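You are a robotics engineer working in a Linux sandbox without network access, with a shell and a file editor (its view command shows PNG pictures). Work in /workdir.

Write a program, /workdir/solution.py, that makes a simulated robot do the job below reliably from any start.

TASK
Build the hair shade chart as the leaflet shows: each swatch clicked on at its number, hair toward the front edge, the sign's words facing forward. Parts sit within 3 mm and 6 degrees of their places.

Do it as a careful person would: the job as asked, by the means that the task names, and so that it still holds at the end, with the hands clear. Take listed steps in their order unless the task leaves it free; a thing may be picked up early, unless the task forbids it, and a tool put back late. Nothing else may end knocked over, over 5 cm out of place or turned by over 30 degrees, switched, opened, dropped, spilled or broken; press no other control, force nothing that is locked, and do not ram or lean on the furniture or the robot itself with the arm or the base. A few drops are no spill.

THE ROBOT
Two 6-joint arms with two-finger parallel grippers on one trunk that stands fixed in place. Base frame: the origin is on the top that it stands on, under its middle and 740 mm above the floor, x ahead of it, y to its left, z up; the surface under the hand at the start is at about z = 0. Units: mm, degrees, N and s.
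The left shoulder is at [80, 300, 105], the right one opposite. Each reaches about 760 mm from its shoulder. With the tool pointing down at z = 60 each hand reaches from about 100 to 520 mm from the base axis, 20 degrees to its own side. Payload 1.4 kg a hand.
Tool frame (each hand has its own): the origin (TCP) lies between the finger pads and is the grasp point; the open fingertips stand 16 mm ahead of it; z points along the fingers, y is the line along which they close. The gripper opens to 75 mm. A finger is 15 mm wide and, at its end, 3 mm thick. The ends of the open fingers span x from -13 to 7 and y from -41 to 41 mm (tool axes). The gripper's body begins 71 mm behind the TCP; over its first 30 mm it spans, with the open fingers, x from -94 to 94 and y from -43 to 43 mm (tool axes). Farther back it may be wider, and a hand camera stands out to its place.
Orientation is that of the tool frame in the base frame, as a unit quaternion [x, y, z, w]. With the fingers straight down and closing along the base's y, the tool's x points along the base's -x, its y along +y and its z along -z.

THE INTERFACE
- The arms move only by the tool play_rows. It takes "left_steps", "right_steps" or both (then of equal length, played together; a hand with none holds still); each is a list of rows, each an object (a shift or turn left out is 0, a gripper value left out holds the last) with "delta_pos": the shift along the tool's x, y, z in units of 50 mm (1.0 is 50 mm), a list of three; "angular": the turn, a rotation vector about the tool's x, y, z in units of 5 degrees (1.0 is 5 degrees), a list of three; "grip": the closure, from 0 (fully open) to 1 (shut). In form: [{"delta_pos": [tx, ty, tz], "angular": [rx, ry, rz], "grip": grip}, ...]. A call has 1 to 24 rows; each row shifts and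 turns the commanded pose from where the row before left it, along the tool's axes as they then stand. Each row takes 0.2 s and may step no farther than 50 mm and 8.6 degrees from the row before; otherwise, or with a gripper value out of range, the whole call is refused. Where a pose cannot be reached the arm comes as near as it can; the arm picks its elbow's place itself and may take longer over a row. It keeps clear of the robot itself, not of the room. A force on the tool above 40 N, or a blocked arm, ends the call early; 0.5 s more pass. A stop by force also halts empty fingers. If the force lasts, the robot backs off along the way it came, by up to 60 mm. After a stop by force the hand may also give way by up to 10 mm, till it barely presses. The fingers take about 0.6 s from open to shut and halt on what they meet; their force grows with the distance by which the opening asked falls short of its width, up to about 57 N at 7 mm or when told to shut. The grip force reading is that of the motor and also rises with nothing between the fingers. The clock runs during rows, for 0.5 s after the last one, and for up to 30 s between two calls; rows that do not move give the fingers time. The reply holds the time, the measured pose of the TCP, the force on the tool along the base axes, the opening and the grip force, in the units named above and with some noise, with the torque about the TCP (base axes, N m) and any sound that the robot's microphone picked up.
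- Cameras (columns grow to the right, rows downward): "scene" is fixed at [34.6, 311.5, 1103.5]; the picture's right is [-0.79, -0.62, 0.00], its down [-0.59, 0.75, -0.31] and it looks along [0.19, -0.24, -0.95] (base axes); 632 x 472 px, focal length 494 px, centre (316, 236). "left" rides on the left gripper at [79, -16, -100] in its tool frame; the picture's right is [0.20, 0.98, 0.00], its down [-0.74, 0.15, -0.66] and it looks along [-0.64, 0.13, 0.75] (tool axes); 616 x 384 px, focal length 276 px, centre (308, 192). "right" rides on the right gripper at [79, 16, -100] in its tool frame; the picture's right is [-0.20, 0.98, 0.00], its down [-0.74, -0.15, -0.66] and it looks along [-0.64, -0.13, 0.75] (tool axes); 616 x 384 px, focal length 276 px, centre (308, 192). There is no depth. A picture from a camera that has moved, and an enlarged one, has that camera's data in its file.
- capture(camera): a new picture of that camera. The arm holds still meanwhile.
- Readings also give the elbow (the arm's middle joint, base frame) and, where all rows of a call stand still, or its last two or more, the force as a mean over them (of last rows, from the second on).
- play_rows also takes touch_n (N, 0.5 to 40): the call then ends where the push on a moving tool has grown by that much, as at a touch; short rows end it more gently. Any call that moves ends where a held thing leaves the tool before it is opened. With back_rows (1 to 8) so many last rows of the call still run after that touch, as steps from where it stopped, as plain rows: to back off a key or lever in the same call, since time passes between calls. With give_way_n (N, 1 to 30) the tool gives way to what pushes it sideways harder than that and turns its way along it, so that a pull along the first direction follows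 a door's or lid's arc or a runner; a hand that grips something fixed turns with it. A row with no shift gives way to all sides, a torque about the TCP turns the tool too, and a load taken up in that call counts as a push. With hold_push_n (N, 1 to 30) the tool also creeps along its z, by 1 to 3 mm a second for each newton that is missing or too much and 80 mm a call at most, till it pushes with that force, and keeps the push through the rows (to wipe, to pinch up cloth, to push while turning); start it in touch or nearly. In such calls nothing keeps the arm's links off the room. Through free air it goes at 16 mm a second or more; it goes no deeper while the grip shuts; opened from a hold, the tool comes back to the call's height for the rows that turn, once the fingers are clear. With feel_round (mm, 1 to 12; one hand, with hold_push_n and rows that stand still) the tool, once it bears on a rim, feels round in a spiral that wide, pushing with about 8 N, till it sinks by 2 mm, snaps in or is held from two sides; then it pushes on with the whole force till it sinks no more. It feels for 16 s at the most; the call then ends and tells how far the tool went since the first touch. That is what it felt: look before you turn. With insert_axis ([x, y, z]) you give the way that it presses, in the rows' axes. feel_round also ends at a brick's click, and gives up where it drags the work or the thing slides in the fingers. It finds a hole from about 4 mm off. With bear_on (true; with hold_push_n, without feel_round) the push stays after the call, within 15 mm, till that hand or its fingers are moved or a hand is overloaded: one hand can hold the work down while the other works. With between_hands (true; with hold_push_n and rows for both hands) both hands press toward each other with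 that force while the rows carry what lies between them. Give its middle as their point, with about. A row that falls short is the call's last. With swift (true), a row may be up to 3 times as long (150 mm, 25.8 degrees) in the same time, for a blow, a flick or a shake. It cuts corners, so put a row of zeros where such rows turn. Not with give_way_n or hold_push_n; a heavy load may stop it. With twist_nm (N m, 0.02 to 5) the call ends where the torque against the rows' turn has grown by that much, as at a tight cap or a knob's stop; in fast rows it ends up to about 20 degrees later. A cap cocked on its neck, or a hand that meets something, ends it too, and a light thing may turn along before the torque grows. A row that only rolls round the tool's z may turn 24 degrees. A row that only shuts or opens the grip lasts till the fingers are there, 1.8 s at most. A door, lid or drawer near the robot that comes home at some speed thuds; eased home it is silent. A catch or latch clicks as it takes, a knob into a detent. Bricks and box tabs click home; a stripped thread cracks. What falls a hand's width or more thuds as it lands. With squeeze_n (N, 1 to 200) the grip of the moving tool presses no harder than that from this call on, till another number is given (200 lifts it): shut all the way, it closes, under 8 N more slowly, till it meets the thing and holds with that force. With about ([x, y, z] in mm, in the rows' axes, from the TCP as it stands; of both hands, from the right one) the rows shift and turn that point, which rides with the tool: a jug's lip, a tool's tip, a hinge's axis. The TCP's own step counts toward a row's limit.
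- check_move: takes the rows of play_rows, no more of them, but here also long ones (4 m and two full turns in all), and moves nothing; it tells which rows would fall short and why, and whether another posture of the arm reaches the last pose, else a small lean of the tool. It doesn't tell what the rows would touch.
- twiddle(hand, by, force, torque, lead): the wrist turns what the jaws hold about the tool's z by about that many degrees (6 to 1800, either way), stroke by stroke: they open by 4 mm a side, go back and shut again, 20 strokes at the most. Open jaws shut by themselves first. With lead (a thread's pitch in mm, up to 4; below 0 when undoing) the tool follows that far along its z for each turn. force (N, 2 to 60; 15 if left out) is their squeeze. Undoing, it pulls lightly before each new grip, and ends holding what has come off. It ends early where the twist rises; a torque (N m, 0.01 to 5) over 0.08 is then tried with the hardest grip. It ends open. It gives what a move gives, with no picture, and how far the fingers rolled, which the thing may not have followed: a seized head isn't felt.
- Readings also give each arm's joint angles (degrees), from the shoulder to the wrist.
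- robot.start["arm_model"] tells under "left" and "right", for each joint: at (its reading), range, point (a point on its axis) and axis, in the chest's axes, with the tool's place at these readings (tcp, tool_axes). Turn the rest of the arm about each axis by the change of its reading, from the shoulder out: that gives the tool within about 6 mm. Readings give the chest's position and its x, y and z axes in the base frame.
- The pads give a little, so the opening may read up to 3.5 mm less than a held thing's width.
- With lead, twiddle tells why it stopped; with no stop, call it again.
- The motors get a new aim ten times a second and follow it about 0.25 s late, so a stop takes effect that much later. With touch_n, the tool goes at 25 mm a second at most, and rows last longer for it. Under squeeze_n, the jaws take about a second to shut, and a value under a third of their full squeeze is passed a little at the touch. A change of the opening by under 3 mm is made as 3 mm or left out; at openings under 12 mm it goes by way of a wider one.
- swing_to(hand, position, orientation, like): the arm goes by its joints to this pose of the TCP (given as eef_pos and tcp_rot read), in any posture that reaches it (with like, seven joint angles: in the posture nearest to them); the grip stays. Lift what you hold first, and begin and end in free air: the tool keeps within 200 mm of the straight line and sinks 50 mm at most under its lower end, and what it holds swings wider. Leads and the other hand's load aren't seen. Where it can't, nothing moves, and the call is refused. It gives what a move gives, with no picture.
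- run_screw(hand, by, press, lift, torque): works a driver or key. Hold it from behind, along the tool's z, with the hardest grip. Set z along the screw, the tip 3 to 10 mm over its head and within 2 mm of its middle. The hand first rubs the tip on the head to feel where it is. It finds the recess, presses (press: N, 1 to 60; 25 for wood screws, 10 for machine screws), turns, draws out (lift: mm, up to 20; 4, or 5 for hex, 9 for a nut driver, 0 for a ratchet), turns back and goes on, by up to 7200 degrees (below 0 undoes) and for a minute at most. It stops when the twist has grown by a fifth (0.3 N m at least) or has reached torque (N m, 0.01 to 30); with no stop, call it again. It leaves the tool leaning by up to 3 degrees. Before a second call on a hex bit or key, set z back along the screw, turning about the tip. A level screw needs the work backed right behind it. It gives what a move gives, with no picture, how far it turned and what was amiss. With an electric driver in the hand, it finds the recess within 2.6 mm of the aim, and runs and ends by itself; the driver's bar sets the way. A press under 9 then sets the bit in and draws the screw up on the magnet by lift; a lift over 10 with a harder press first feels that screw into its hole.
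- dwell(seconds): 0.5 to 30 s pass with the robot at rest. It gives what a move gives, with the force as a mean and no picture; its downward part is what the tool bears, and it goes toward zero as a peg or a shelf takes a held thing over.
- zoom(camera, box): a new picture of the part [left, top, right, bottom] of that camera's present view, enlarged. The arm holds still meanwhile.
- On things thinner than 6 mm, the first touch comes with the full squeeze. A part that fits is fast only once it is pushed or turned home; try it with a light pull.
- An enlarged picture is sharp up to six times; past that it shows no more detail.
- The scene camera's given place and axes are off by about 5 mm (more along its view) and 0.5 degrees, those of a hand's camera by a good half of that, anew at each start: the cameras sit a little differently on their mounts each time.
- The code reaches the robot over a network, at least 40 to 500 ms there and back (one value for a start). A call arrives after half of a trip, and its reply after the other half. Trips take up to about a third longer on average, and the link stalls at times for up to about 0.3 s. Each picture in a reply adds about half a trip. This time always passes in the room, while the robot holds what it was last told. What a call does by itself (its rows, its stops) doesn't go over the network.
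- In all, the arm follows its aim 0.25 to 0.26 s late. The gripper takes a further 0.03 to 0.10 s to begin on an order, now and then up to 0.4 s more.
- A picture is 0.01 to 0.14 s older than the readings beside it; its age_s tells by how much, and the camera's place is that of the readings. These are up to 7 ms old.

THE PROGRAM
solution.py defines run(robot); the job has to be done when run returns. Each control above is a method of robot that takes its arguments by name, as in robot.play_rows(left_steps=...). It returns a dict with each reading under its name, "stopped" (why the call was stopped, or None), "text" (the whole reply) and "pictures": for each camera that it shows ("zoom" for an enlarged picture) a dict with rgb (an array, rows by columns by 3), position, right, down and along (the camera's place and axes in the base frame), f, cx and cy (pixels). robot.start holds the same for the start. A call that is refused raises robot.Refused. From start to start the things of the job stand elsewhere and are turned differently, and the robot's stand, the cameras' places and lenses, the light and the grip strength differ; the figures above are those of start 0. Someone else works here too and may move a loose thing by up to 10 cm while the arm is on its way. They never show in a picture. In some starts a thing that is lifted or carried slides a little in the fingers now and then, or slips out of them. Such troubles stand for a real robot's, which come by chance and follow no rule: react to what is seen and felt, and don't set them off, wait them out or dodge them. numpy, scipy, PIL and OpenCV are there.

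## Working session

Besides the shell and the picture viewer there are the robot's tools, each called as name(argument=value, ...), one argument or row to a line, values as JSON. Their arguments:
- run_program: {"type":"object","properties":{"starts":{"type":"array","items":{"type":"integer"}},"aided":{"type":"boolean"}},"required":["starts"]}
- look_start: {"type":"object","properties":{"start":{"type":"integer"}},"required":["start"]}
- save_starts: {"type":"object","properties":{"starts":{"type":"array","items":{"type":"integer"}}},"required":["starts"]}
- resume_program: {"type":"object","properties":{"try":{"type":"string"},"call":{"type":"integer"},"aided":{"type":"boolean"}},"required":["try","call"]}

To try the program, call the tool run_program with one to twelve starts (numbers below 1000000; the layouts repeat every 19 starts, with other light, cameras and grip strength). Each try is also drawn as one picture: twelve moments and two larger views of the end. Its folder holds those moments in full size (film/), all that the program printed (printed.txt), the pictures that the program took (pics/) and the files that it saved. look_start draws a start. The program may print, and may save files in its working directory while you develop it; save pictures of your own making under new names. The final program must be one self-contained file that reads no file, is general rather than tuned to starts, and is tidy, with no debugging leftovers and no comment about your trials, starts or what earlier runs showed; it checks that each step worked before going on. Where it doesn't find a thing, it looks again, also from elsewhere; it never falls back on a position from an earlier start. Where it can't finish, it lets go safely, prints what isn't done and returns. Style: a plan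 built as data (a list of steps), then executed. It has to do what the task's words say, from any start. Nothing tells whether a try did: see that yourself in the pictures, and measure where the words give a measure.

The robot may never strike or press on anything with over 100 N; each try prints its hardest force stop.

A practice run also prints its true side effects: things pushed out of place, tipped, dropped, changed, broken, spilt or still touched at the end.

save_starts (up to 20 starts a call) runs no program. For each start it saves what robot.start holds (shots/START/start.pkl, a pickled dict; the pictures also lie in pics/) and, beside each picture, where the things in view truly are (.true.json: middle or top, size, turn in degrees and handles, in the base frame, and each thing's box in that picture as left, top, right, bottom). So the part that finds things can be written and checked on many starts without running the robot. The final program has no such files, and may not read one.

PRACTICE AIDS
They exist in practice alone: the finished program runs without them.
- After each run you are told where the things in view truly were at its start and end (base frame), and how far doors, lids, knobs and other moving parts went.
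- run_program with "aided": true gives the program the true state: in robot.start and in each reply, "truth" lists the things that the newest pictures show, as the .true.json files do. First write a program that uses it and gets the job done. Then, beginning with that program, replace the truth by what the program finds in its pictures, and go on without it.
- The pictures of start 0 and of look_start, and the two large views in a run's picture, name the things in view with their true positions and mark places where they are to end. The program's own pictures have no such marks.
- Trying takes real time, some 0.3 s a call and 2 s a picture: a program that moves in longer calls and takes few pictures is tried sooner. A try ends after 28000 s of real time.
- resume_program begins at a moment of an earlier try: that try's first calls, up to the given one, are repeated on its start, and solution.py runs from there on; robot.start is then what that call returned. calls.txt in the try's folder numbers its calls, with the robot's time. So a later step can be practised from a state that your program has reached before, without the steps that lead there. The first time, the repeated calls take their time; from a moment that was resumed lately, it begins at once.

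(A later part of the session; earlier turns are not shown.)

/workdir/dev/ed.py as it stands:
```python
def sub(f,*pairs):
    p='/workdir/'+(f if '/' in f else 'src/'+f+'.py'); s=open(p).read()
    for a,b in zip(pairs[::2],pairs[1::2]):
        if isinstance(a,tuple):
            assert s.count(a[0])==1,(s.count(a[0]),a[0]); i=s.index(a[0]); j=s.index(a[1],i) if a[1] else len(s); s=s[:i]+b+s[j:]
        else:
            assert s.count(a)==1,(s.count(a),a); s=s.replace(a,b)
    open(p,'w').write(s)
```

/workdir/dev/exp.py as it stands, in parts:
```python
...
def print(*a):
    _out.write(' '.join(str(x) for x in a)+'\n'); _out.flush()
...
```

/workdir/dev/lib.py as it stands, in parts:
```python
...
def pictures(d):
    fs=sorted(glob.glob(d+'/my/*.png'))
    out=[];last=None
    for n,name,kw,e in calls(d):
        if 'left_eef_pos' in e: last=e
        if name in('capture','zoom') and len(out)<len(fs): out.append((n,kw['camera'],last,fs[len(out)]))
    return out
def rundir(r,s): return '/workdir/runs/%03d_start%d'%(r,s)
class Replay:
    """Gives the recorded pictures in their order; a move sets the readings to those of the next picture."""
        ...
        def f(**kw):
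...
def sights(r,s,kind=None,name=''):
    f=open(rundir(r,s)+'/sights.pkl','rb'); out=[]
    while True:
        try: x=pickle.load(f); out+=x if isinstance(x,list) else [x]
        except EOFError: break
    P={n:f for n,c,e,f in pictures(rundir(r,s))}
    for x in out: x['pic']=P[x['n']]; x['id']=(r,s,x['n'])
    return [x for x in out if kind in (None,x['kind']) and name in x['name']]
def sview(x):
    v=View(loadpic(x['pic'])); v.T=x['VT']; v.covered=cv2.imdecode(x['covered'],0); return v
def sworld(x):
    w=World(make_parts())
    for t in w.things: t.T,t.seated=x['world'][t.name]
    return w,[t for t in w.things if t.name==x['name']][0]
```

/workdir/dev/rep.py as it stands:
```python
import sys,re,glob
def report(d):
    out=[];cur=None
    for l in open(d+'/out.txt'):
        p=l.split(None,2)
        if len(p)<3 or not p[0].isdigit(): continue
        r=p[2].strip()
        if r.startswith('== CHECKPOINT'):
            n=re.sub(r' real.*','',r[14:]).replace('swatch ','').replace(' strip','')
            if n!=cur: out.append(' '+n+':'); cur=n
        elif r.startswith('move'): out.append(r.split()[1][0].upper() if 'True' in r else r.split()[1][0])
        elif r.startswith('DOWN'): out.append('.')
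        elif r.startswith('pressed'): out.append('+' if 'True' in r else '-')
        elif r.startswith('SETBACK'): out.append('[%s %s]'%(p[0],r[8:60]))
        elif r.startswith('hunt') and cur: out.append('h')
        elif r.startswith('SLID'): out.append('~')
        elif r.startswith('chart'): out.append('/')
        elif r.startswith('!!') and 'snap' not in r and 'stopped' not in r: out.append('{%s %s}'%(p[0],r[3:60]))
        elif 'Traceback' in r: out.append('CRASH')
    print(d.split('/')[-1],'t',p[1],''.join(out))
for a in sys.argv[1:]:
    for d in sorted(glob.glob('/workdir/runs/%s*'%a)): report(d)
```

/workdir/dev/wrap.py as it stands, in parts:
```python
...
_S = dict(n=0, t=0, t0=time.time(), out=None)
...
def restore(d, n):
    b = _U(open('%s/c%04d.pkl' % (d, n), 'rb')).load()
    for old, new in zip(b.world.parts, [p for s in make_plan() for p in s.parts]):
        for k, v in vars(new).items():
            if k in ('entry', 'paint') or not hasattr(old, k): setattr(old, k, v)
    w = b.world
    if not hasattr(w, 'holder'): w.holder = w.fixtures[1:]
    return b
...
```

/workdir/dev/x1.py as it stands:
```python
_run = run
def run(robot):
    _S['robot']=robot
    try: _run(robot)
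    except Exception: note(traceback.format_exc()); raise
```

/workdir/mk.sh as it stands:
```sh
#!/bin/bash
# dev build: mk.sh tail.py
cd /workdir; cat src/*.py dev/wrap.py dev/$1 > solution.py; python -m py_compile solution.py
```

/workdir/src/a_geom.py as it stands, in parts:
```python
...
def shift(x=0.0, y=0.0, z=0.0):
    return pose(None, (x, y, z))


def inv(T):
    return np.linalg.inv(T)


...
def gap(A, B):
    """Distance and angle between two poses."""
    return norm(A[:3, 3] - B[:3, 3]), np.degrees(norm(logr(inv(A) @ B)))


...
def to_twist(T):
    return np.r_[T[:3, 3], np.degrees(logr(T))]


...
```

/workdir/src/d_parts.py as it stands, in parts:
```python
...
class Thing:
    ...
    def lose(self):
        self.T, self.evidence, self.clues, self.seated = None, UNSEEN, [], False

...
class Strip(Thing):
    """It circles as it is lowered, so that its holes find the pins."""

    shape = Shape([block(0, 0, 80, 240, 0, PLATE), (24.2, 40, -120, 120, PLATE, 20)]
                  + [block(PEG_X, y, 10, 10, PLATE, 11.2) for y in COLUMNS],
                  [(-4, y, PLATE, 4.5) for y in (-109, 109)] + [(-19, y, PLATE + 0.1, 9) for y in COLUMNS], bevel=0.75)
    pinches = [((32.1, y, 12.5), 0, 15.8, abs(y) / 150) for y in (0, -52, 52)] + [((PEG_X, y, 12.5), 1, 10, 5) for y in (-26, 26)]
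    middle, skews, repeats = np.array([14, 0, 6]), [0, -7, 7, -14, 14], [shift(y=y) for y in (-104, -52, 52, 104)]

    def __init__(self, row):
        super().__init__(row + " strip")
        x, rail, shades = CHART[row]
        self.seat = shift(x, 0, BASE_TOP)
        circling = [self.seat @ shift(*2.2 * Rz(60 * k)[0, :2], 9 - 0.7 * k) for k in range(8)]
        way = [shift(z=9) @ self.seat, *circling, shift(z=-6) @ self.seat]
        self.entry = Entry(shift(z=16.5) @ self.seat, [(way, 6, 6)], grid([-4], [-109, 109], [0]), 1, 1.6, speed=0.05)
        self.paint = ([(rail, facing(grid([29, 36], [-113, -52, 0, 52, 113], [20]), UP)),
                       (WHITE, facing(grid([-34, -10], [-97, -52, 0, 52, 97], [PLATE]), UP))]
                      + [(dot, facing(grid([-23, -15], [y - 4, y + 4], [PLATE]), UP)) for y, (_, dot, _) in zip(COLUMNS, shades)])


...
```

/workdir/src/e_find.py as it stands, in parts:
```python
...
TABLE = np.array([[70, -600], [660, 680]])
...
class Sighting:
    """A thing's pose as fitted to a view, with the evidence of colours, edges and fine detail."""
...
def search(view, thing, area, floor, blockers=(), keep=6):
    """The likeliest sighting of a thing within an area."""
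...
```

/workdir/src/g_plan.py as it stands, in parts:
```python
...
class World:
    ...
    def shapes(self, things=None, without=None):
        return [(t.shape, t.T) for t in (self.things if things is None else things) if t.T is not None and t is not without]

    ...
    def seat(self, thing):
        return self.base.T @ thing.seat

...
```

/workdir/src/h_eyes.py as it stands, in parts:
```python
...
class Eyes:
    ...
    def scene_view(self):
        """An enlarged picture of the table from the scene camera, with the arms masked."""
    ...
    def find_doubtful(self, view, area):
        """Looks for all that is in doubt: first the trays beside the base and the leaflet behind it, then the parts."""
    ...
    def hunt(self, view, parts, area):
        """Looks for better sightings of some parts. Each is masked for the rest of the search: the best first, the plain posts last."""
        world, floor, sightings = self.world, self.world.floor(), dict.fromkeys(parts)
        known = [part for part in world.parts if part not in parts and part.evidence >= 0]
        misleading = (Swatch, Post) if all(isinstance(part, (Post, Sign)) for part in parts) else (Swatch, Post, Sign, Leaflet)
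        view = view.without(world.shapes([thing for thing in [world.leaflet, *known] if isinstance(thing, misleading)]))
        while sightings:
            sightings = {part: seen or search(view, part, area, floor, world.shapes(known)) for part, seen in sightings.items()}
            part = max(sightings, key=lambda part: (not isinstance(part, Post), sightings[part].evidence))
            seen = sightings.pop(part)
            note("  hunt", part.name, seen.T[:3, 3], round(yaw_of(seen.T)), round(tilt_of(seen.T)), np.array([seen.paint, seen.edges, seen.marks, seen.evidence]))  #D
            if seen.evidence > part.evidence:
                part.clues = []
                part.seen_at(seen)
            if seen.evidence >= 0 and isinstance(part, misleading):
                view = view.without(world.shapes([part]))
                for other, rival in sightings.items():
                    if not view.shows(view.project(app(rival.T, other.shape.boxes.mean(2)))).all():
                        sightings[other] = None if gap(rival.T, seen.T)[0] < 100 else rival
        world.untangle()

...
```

```bash
cd /workdir && cat > /tmp/e.py <<'E'
exec(open('/workdir/dev/ed.py').read())
sub('h_eyes',
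'''        while sightings:
            sightings = {part: seen or search(view, part, area, floor, world.shapes(known)) for part, seen in sightings.items()}
''','''
        def seek(part):
            in_seat = Sighting(view, part, world.seat(part), (1, 1, 0, 0, 0, 1), world.shapes(known))
            return max(search(view, part, area, floor, world.shapes(known)), in_seat, key=lambda seen: seen.evidence)

        while sightings:
            sightings = {part: seen or seek(part) for part, seen in sightings.items()}
''')
sub('d_parts','''    middle, skews, repeats = np.array([14, 0, 6]), [0, -7, 7, -14, 14], [shift(y=y) for y in (-104, -52, 52, 104)]
''','''    middle, skews, repeats = np.array([14, 0, 6]), [0, -7, 7, -14, 14], [shift(y=y) for y in (-104, -52, 52, 104)]
    proof_seated = 0.8
''')
E
python /tmp/e.py; sed -n '/    def around/,/^    def /p' src/c_view.py; cat > dev/t48.py <<'E'
exec(open('/workdir/dev/lib.py').read())
d=rundir(45,374234)
cps=sorted(int(f[-8:-4]) for f in glob.glob(d+'/c0*.pkl')); print(cps[-6:])
_S['robot']=rb=Replay(d,374234,513)
b=restore(d,531); w=b.world; sign=w.parts[-1]; sign.lose()
b.link.state=rb.pics[0][2]
def note(*a):
    if 'sign' in a or 'post' in str(a[1:2]): print(*a)
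view=b.eyes.scene_view()
b.eyes.find_doubtful(view,TABLE); print(to_twist(inv(w.seat(sign))@sign.T))
# empty seats from scene and hand views
worst={}
for r,s in ((45,374234),(45,98308),(44,698340)):
    d=rundir(r,s)
    for x in sights(r,s,'lying'):
        v=sview(x); w,t=sworld(x)
        for p in w.parts:
            if p.T is not None and gap(p.T,w.seat(p))[0]>60:
                e=Sighting(v,p,w.seat(p),(1,1,0,0,0,1),w.shapes(w.parts,p))
                worst.setdefault(type(p).__name__,[]).append((round(e.evidence,2),x['id'],p.name,round(e.shown,2)))
for k,v in worst.items(): print(k,len(v),sorted(v)[-3:])
E
time python dev/t48.py
```

```text
    def around(self, P, border=40):
        """The part of this view that shows some points."""
        uv = self.project(P)
        u0, v0 = np.clip(uv.min(0) - border, 0, self.size - 20).astype(int)
        u1, v1 = np.clip(uv.max(0) + border, (u0 + 20, v0 + 20), self.size).astype(int)
        part = copy.copy(self)
        part.rgb, part.soft, part.covered = (a[v0:v1, u0:u1].copy() for a in (self.rgb, self.soft, self.covered))
        part.c, part.size = self.c - (u0, v0), np.array([u1 - u0, v1 - v0])
        part._edge_maps, part._likeness = None, {}
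        return part

    def without(self, parts, grow=0):
[462, 492, 531, 552, 610, 630]
  hunt sign [480.31  46.16  32.  ] 0 0 [0.59 0.97 1.37 0.84]
[ 1.39  0.   -0.    0.   -0.    0.1 ]
Strip 30 [(np.float64(-0.77), (45, 374234, 44), 'fashion strip', 0.7), (np.float64(-0.73), (44, 698340, 44), 'fashion strip', 0.66), (np.float64(-0.73), (44, 698340, 61), 'fashion strip', 0.31)]
Swatch 768 [(np.float64(-0.86), (45, 374234, 44), 'swatch 10.0', 0.08), (np.float64(-0.83), (45, 98308, 82), 'swatch 10.0', 0.28), (np.float64(-0.79), (45, 98308, 278), 'swatch S1', 0.72)]
Post 240 [(np.float64(-0.88), (44, 698340, 184), 'right post', 0.57), (np.float64(-0.79), (45, 374234, 227), 'left post', 0.31), (np.float64(-0.72), (45, 374234, 346), 'left post', 0.32)]
Sign 138 [(np.float64(-0.58), (44, 698340, 564), 'sign', 0.37), (np.float64(-0.5), (45, 98308, 591), 'sign', 0.7), (np.float64(-0.44), (44, 698340, 543), 'sign', 0.37)]
real	0m54.785s
user	0m49.249s
sys	0m0.742s
```

```bash
cd /workdir && cat > mkfinal.sh <<'E'
#!/bin/bash
cd /workdir; cat src/*.py | grep -v '#D$' > ${1:-solution.py}; python -m py_compile ${1:-solution.py}
E
chmod +x mkfinal.sh; ./mkfinal.sh /tmp/final.py; wc -l /tmp/final.py; grep -n -E "note\(|snap\(|spy\(|record\(|checkpoint|called\(|#D|open\(|pickle|yaw_of|tilt_of" /tmp/final.py; python -m pyflakes /tmp/final.py 2>&1 | head; python - <<'E'
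import ast,re,collections,builtins
src=open('/tmp/final.py').read(); t=ast.parse(src)
loads=collections.Counter()
for n in ast.walk(t):
    if isinstance(n,ast.Name) and isinstance(n.ctx,ast.Load): loads[n.id]+=1
    if isinstance(n,ast.Attribute) and isinstance(n.ctx,ast.Load): loads[n.attr]+=1
defs=set()
for n in ast.walk(t):
    if isinstance(n,(ast.FunctionDef,ast.ClassDef)): defs.add(n.name)
    if isinstance(n,ast.Name) and isinstance(n.ctx,ast.Store): defs.add(n.id)
    if isinstance(n,ast.Attribute) and isinstance(n.ctx,ast.Store): defs.add(n.attr)
    if isinstance(n,ast.arg): defs.add(n.arg)
    if isinstance(n,ast.alias): defs.add(n.asname or n.name)
print('unused',[d for d in defs if not loads[d]])
print('undefined',{n.id for n in ast.walk(t) if isinstance(n,ast.Name) and n.id not in defs and not hasattr(builtins,n.id)})
for f in ast.walk(t):
    if isinstance(f,ast.FunctionDef):
        st={n.id for n in ast.walk(f) if isinstance(n,ast.Name) and isinstance(n.ctx,ast.Store)}|{a.arg for a in f.args.args}
        ld={n.id for n in ast.walk(f) if isinstance(n,ast.Name) and isinstance(n.ctx,ast.Load)}
        if st-ld-{'_','self'}: print(f.name,st-ld)
print(max(map(len,src.splitlines())))
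E
sed -n 1,40p /tmp/final.py; grep -n -i -E "\btry\b|trial|\bstart [0-9]|earlier|\brun [0-9]" /tmp/final.py
```

```text
2052 /tmp/final.py
python3.13: No module named pyflakes
unused ['run', '_']
undefined {'trouble', 'refusal'}
marks {'view', 'self', 'T'}
held_score {'view', 'self'}
refuge {'width'}
put_down {'thing'}
145
import base64
import collections
import contextlib
import copy
import functools
import itertools
import zlib

import cv2
import numpy as np
from scipy.optimize import linprog
from scipy.spatial.transform import Rotation

# ---------------------------------------------------------------- rigid motions (mm, degrees)


def spin(axis, deg):
    """Rotation matrix about a unit axis, or a stack of them for many angles."""
    (x, y, z), a = axis, np.radians(deg)[..., None, None]
    K = np.array([[0, -z, y], [z, 0, -x], [-y, x, 0]])
    return np.eye(3) + np.sin(a) * K + (1 - np.cos(a)) * (K @ K)


Rx, Ry, Rz = (functools.partial(spin, axis) for axis in np.eye(3))


def rotv(v):
    """Rotation matrix of a rotation vector in radians."""
    return spin(unit(v), np.degrees(norm(v)))


def logr(R):
    return Rotation.from_matrix(R[:3, :3]).as_rotvec()


def pose(R=None, p=(0, 0, 0)):
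    T = np.eye(4)
    if R is not None:
        T[:3, :3] = R
    T[:3, 3] = p
1114:        try:
1174:        """Narrows the range of each joint whose reading is far off, since it meets its stop that much earlier."""
1780:        try:
1877:        try:
2007:        try:
```

```bash
cd /workdir && cat > /tmp/e.py <<'E'
exec(open('/workdir/dev/ed.py').read())
sub('a_geom','''import base64
''','''"""Builds the hair shade chart: three strips, twelve swatches, two posts and the sign.

Things are found by laying their known shapes on the edges in the pictures. The plan (make_plan) lists the parts in the
leaflet's order. The Builder takes each to its seat, looks whether it is there, and starts over with it after a setback.
"""
import base64
''')
E
python /tmp/e.py; ./mk.sh x1.py; cp -r src keep/src_046; python -c "
import random,os
random.seed(46)
used={int(d.split('start')[1]) for d in os.listdir('runs')}|{int(d) for d in os.listdir('shots')}
for lay in (0,3,4,9,13,15):
    while True:
        s=random.randrange(1000000)
        if s%19==lay and s not in used: print(s,end=', '); break
"
```

```text
612085, 841380, 799600, 163694, 570868, 649416, 
```

run_program(
  starts=[612085,841380,799600,163694,570868,649416],
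)

```text
start 612085: the program ran to its end; ended at 1352 s after 568 calls; force stops 0; side effects: none; picture: runs/046_start612085/film.png
truly, at the start (base frame, mm): chart base middle [346.0, 61.0, 15.0], turned -88.0 degrees; sign post middle [451.0, -373.0, 41.0], turned 137.0 degrees; sign post middle [295.0, -406.0, 35.0], turned -128.0 degrees; chart sign middle [470.0, -240.0, 37.0], turned -90.0 degrees; fashion shade strip middle [338.0, 381.0, 16.0], turned -89.0 degrees; natural shade strip middle [230.0, 380.0, 16.0], turned -89.0 degrees; warm shade strip middle [516.0, 453.0, 15.0], turned 54.0 degrees; hair swatch middle [299.0, -291.0, 14.0], turned -90.0 degrees; hair swatch middle [385.0, -238.0, 14.0], turned -90.0 degrees; hair swatch middle [414.0, -130.0, 14.0], turned 31.0 degrees; hair swatch middle [213.0, -291.0, 14.0], turned -90.0 degrees; hair swatch middle [299.0, -185.0, 14.0], turned -90.0 degrees; hair swatch middle [299.0, -238.0, 14.0], turned -90.0 degrees; hair swatch middle [385.0, -291.0, 14.0], turned -90.0 degrees; hair swatch middle [213.0, -132.0, 14.0], turned -90.0 degrees; hair swatch middle [385.0, -185.0, 14.0], turned -90.0 degrees
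truly, at the end (base frame, mm): chart base middle [346.0, 61.0, 15.0], turned -88.0 degrees; sign post middle [477.0, -36.0, 51.0], turned 92.0 degrees; sign post middle [471.0, 164.0, 51.0], turned -88.0 degrees; chart sign middle [474.0, 63.0, 63.0], turned -88.0 degrees; fashion shade strip middle [241.0, 57.0, 26.0], turned -88.0 degrees; natural shade strip middle [410.0, 62.0, 26.0], turned -88.0 degrees; warm shade strip middle [326.0, 60.0, 26.0], turned -88.0 degrees; hair swatch middle [400.0, 140.0, 29.0], turned -88.0 degrees; hair swatch middle [402.0, 88.0, 29.0], turned -89.0 degrees; hair swatch middle [403.0, 36.0, 29.0], turned -87.0 degrees; hair swatch middle [316.0, 137.0, 29.0], turned -88.0 degrees; hair swatch middle [318.0, 85.0, 29.0], turned -88.0 degrees; hair swatch middle [319.0, 34.0, 29.0], turned -89.0 degrees; hair swatch middle [321.0, -18.0, 29.0], turned -88.0 degrees; hair swatch middle [232.0, 135.0, 29.0], turned -89.0 degrees; hair swatch middle [233.0, 84.0, 29.0], turned -89.0 degrees
Setback: stopped in row 5 (left hand): the held thing left the tool; the commanded pose is now the measured one
The shade chart is built.

start 841380: the program ran to its end; ended at 1083 s after 517 calls; force stops 0; side effects: none; picture: runs/046_start841380/film.png
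truly, at the start (base frame, mm): chart base middle [341.0, 93.0, 15.0], turned -91.0 degrees; sign post middle [378.0, -404.0, 35.0], turned 65.0 degrees; sign post middle [431.0, -414.0, 35.0], turned 96.0 degrees; chart sign middle [470.0, -240.0, 37.0], turned -90.0 degrees; fashion shade strip middle [335.0, 380.0, 16.0], turned -90.0 degrees; natural shade strip middle [227.0, 380.0, 16.0], turned -90.0 degrees; warm shade strip middle [517.0, 445.0, 15.0], turned 120.0 degrees; hair swatch middle [299.0, -291.0, 14.0], turned -90.0 degrees; hair swatch middle [385.0, -238.0, 14.0], turned -90.0 degrees; hair swatch middle [213.0, -185.0, 14.0], turned -90.0 degrees; hair swatch middle [299.0, -132.0, 14.0], turned -90.0 degrees; hair swatch middle [385.0, -132.0, 14.0], turned -90.0 degrees; hair swatch middle [213.0, -291.0, 14.0], turned -90.0 degrees; hair swatch middle [299.0, -185.0, 14.0], turned -90.0 degrees; hair swatch middle [299.0, -238.0, 14.0], turned -90.0 degrees; hair swatch middle [213.0, -238.0, 14.0], turned -90.0 degrees
truly, at the end (base frame, mm): chart base middle [341.0, 93.0, 15.0], turned -91.0 degrees; sign post middle [468.0, -9.0, 51.0], turned 89.0 degrees; sign post middle [470.0, 191.0, 51.0], turned -90.0 degrees; chart sign middle [469.0, 90.0, 63.0], turned -91.0 degrees; fashion shade strip middle [236.0, 94.0, 26.0], turned -91.0 degrees; natural shade strip middle [404.0, 92.0, 26.0], turned -91.0 degrees; warm shade strip middle [321.0, 92.0, 26.0], turned -91.0 degrees; hair swatch middle [398.0, 170.0, 29.0], turned -91.0 degrees; hair swatch middle [397.0, 118.0, 29.0], turned -91.0 degrees; hair swatch middle [397.0, 67.0, 29.0], turned -94.0 degrees; hair swatch middle [396.0, 14.0, 29.0], turned -91.0 degrees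; hair swatch middle [315.0, 170.0, 29.0], turned -90.0 degrees; hair swatch middle [314.0, 119.0, 29.0], turned -92.0 degrees; hair swatch middle [313.0, 67.0, 29.0], turned -91.0 degrees; hair swatch middle [313.0, 14.0, 29.0], turned -89.0 degrees; hair swatch middle [230.0, 172.0, 29.0], turned -92.0 degrees
The shade chart is built.

start 799600: the program ran to its end; ended at 1341 s after 576 calls; force stops 0; side effects: none; picture: runs/046_start799600/film.png
truly, at the start (base frame, mm): chart base middle [345.0, 85.0, 15.0], turned -94.0 degrees; sign post middle [439.0, -223.0, 41.0], turned 103.0 degrees; sign post middle [331.0, -359.0, 41.0], turned 45.0 degrees; chart sign middle [470.0, -240.0, 37.0], turned -90.0 degrees; fashion shade strip middle [335.0, 380.0, 16.0], turned -90.0 degrees; natural shade strip middle [227.0, 380.0, 16.0], turned -90.0 degrees; warm shade strip middle [443.0, 380.0, 16.0], turned -90.0 degrees; hair swatch middle [299.0, -291.0, 14.0], turned -90.0 degrees; hair swatch middle [385.0, -238.0, 14.0], turned -90.0 degrees; hair swatch middle [213.0, -185.0, 14.0], turned -90.0 degrees; hair swatch middle [299.0, -132.0, 14.0], turned -90.0 degrees; hair swatch middle [385.0, -132.0, 14.0], turned -90.0 degrees; hair swatch middle [213.0, -291.0, 14.0], turned -90.0 degrees; hair swatch middle [303.0, -196.0, 14.0], turned 96.0 degrees; hair swatch middle [299.0, -238.0, 14.0], turned -90.0 degrees; hair swatch middle [213.0, -238.0, 14.0], turned -90.0 degrees
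truly, at the end (base frame, mm): chart base middle [345.0, 85.0, 15.0], turned -94.0 degrees; sign post middle [467.0, -23.0, 51.0], turned 86.0 degrees; sign post middle [480.0, 176.0, 51.0], turned -93.0 degrees; chart sign middle [474.0, 76.0, 63.0], turned -94.0 degrees; fashion shade strip middle [241.0, 92.0, 26.0], turned -94.0 degrees; natural shade strip middle [409.0, 80.0, 26.0], turned -94.0 degrees; warm shade strip middle [326.0, 87.0, 26.0], turned -94.0 degrees; hair swatch middle [407.0, 159.0, 29.0], turned -94.0 degrees; hair swatch middle [404.0, 107.0, 29.0], turned -94.0 degrees; hair swatch middle [400.0, 55.0, 29.0], turned -94.0 degrees; hair swatch middle [396.0, 4.0, 29.0], turned -95.0 degrees; hair swatch middle [324.0, 165.0, 29.0], turned -93.0 degrees; hair swatch middle [321.0, 113.0, 29.0], turned -93.0 degrees; hair swatch middle [317.0, 61.0, 29.0], turned -94.0 degrees; hair swatch middle [314.0, 9.0, 29.0], turned -94.0 degrees; hair swatch middle [239.0, 170.0, 29.0], turned -93.0 degrees
Setback: stopped in row 4 (right hand): the held thing left the tool; the commanded pose is now the measured one
Setback: stopped in row 5 (left hand): the held thing left the tool; the commanded pose is now the measured one
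The shade chart is built.

start 163694: the program ran to its end; ended at 1248 s after 505 calls; force stops 0; side effects: none; picture: runs/046_start163694/film.png
truly, at the start (base frame, mm): chart base middle [295.0, 102.0, 15.0], turned -91.0 degrees; sign post middle [392.0, -221.0, 41.0], turned 139.0 degrees; sign post middle [172.0, -356.0, 35.0], turned -62.0 degrees; chart sign middle [420.0, -190.0, 37.0], turned -90.0 degrees; fashion shade strip middle [285.0, 430.0, 16.0], turned -90.0 degrees; natural shade strip middle [177.0, 430.0, 16.0], turned -90.0 degrees; warm shade strip middle [393.0, 430.0, 16.0], turned -90.0 degrees; hair swatch middle [240.0, -263.0, 14.0], turned -44.0 degrees; hair swatch middle [335.0, -188.0, 14.0], turned -90.0 degrees; hair swatch middle [163.0, -135.0, 14.0], turned -90.0 degrees; hair swatch middle [249.0, -82.0, 14.0], turned -90.0 degrees; hair swatch middle [343.0, -83.0, 14.0], turned -127.0 degrees; hair swatch middle [166.0, -242.0, 14.0], turned 67.0 degrees; hair swatch middle [249.0, -135.0, 14.0], turned -90.0 degrees; hair swatch middle [249.0, -188.0, 14.0], turned -90.0 degrees; hair swatch middle [163.0, -188.0, 14.0], turned -90.0 degrees
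truly, at the end (base frame, mm): chart base middle [295.0, 102.0, 15.0], turned -91.0 degrees; sign post middle [421.0, -1.0, 51.0], turned 89.0 degrees; sign post middle [425.0, 198.0, 51.0], turned -91.0 degrees; chart sign middle [423.0, 99.0, 63.0], turned -91.0 degrees; fashion shade strip middle [192.0, 105.0, 26.0], turned -91.0 degrees; natural shade strip middle [359.0, 100.0, 26.0], turned -91.0 degrees; warm shade strip middle [275.0, 101.0, 26.0], turned -92.0 degrees; hair swatch middle [354.0, 178.0, 29.0], turned -91.0 degrees; hair swatch middle [353.0, 126.0, 29.0], turned -91.0 degrees; hair swatch middle [351.0, 74.0, 29.0], turned -91.0 degrees; hair swatch middle [350.0, 23.0, 29.0], turned -93.0 degrees; hair swatch middle [270.0, 179.0, 29.0], turned -89.0 degrees; hair swatch middle [268.0, 128.0, 29.0], turned -92.0 degrees; hair swatch middle [267.0, 75.0, 29.0], turned -90.0 degrees; hair swatch middle [266.0, 23.0, 29.0], turned -91.0 degrees; hair swatch middle [186.0, 183.0, 29.0], turned -91.0 degrees
Setback: the arm fell short
The shade chart is built.

start 570868: the program ran to its end; ended at 1167 s after 544 calls; force stops 0; side effects: none; picture: runs/046_start570868/film.png
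truly, at the start (base frame, mm): chart base middle [332.0, 13.0, 15.0], turned -90.0 degrees; sign post middle [434.0, -397.0, 41.0], turned 2.0 degrees; sign post middle [450.0, -455.0, 35.0], turned 48.0 degrees; chart sign middle [470.0, -290.0, 37.0], turned -90.0 degrees; fashion shade strip middle [335.0, 330.0, 16.0], turned -90.0 degrees; natural shade strip middle [227.0, 330.0, 16.0], turned -90.0 degrees; warm shade strip middle [443.0, 330.0, 16.0], turned -90.0 degrees; hair swatch middle [306.0, -340.0, 14.0], turned 124.0 degrees; hair swatch middle [399.0, -292.0, 14.0], turned 130.0 degrees; hair swatch middle [213.0, -235.0, 14.0], turned -90.0 degrees; hair swatch middle [299.0, -182.0, 14.0], turned -90.0 degrees; hair swatch middle [385.0, -182.0, 14.0], turned -90.0 degrees; hair swatch middle [213.0, -341.0, 14.0], turned -90.0 degrees; hair swatch middle [299.0, -235.0, 14.0], turned -90.0 degrees; hair swatch middle [299.0, -288.0, 14.0], turned -90.0 degrees; hair swatch middle [213.0, -288.0, 14.0], turned -90.0 degrees
truly, at the end (base frame, mm): chart base middle [332.0, 13.0, 15.0], turned -90.0 degrees; sign post middle [460.0, -87.0, 51.0], turned 90.0 degrees; sign post middle [460.0, 113.0, 51.0], turned -90.0 degrees; chart sign middle [461.0, 12.0, 63.0], turned -90.0 degrees; fashion shade strip middle [228.0, 13.0, 26.0], turned -90.0 degrees; natural shade strip middle [396.0, 14.0, 26.0], turned -90.0 degrees; warm shade strip middle [312.0, 13.0, 26.0], turned -90.0 degrees; hair swatch middle [389.0, 92.0, 29.0], turned -90.0 degrees; hair swatch middle [389.0, 40.0, 29.0], turned -91.0 degrees; hair swatch middle [389.0, -12.0, 29.0], turned -90.0 degrees; hair swatch middle [389.0, -64.0, 29.0], turned -90.0 degrees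; hair swatch middle [304.0, 91.0, 29.0], turned -90.0 degrees; hair swatch middle [304.0, 39.0, 29.0], turned -91.0 degrees; hair swatch middle [304.0, -13.0, 29.0], turned -90.0 degrees; hair swatch middle [304.0, -65.0, 29.0], turned -90.0 degrees; hair swatch middle [221.0, 91.0, 29.0], turned -91.0 degrees
The shade chart is built.

start 649416: the program ran to its end; ended at 995 s after 495 calls; force stops 0; side effects: none; picture: runs/046_start649416/film.png
truly, at the start (base frame, mm): chart base middle [338.0, 38.0, 15.0], turned -88.0 degrees; sign post middle [447.0, -464.0, 35.0], turned 31.0 degrees; sign post middle [331.0, -453.0, 35.0], turned 34.0 degrees; chart sign middle [470.0, -290.0, 37.0], turned -90.0 degrees; fashion shade strip middle [335.0, 330.0, 16.0], turned -90.0 degrees; natural shade strip middle [227.0, 330.0, 16.0], turned -90.0 degrees; warm shade strip middle [473.0, 369.0, 16.0], turned 75.0 degrees; hair swatch middle [305.0, -362.0, 14.0], turned 49.0 degrees; hair swatch middle [385.0, -288.0, 14.0], turned -90.0 degrees; hair swatch middle [213.0, -235.0, 14.0], turned -90.0 degrees; hair swatch middle [299.0, -182.0, 14.0], turned -90.0 degrees; hair swatch middle [385.0, -182.0, 14.0], turned -90.0 degrees; hair swatch middle [213.0, -341.0, 14.0], turned -90.0 degrees; hair swatch middle [299.0, -235.0, 14.0], turned -90.0 degrees; hair swatch middle [299.0, -288.0, 14.0], turned -90.0 degrees; hair swatch middle [203.0, -290.0, 14.0], turned -102.0 degrees
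truly, at the end (base frame, mm): chart base middle [338.0, 38.0, 15.0], turned -88.0 degrees; sign post middle [463.0, 141.0, 51.0], turned -88.0 degrees; sign post middle [468.0, -59.0, 51.0], turned 92.0 degrees; chart sign middle [465.0, 41.0, 63.0], turned -89.0 degrees; fashion shade strip middle [234.0, 35.0, 26.0], turned -88.0 degrees; natural shade strip middle [402.0, 39.0, 26.0], turned -89.0 degrees; warm shade strip middle [318.0, 38.0, 26.0], turned -89.0 degrees; hair swatch middle [393.0, 117.0, 29.0], turned -89.0 degrees; hair swatch middle [394.0, 65.0, 29.0], turned -89.0 degrees; hair swatch middle [395.0, 13.0, 29.0], turned -89.0 degrees; hair swatch middle [397.0, -39.0, 29.0], turned -88.0 degrees; hair swatch middle [309.0, 116.0, 29.0], turned -89.0 degrees; hair swatch middle [310.0, 64.0, 29.0], turned -89.0 degrees; hair swatch middle [311.0, 12.0, 29.0], turned -89.0 degrees; hair swatch middle [312.0, -40.0, 29.0], turned -88.0 degrees; hair swatch middle [224.0, 113.0, 29.0], turned -88.0 degrees
The shade chart is built.
```

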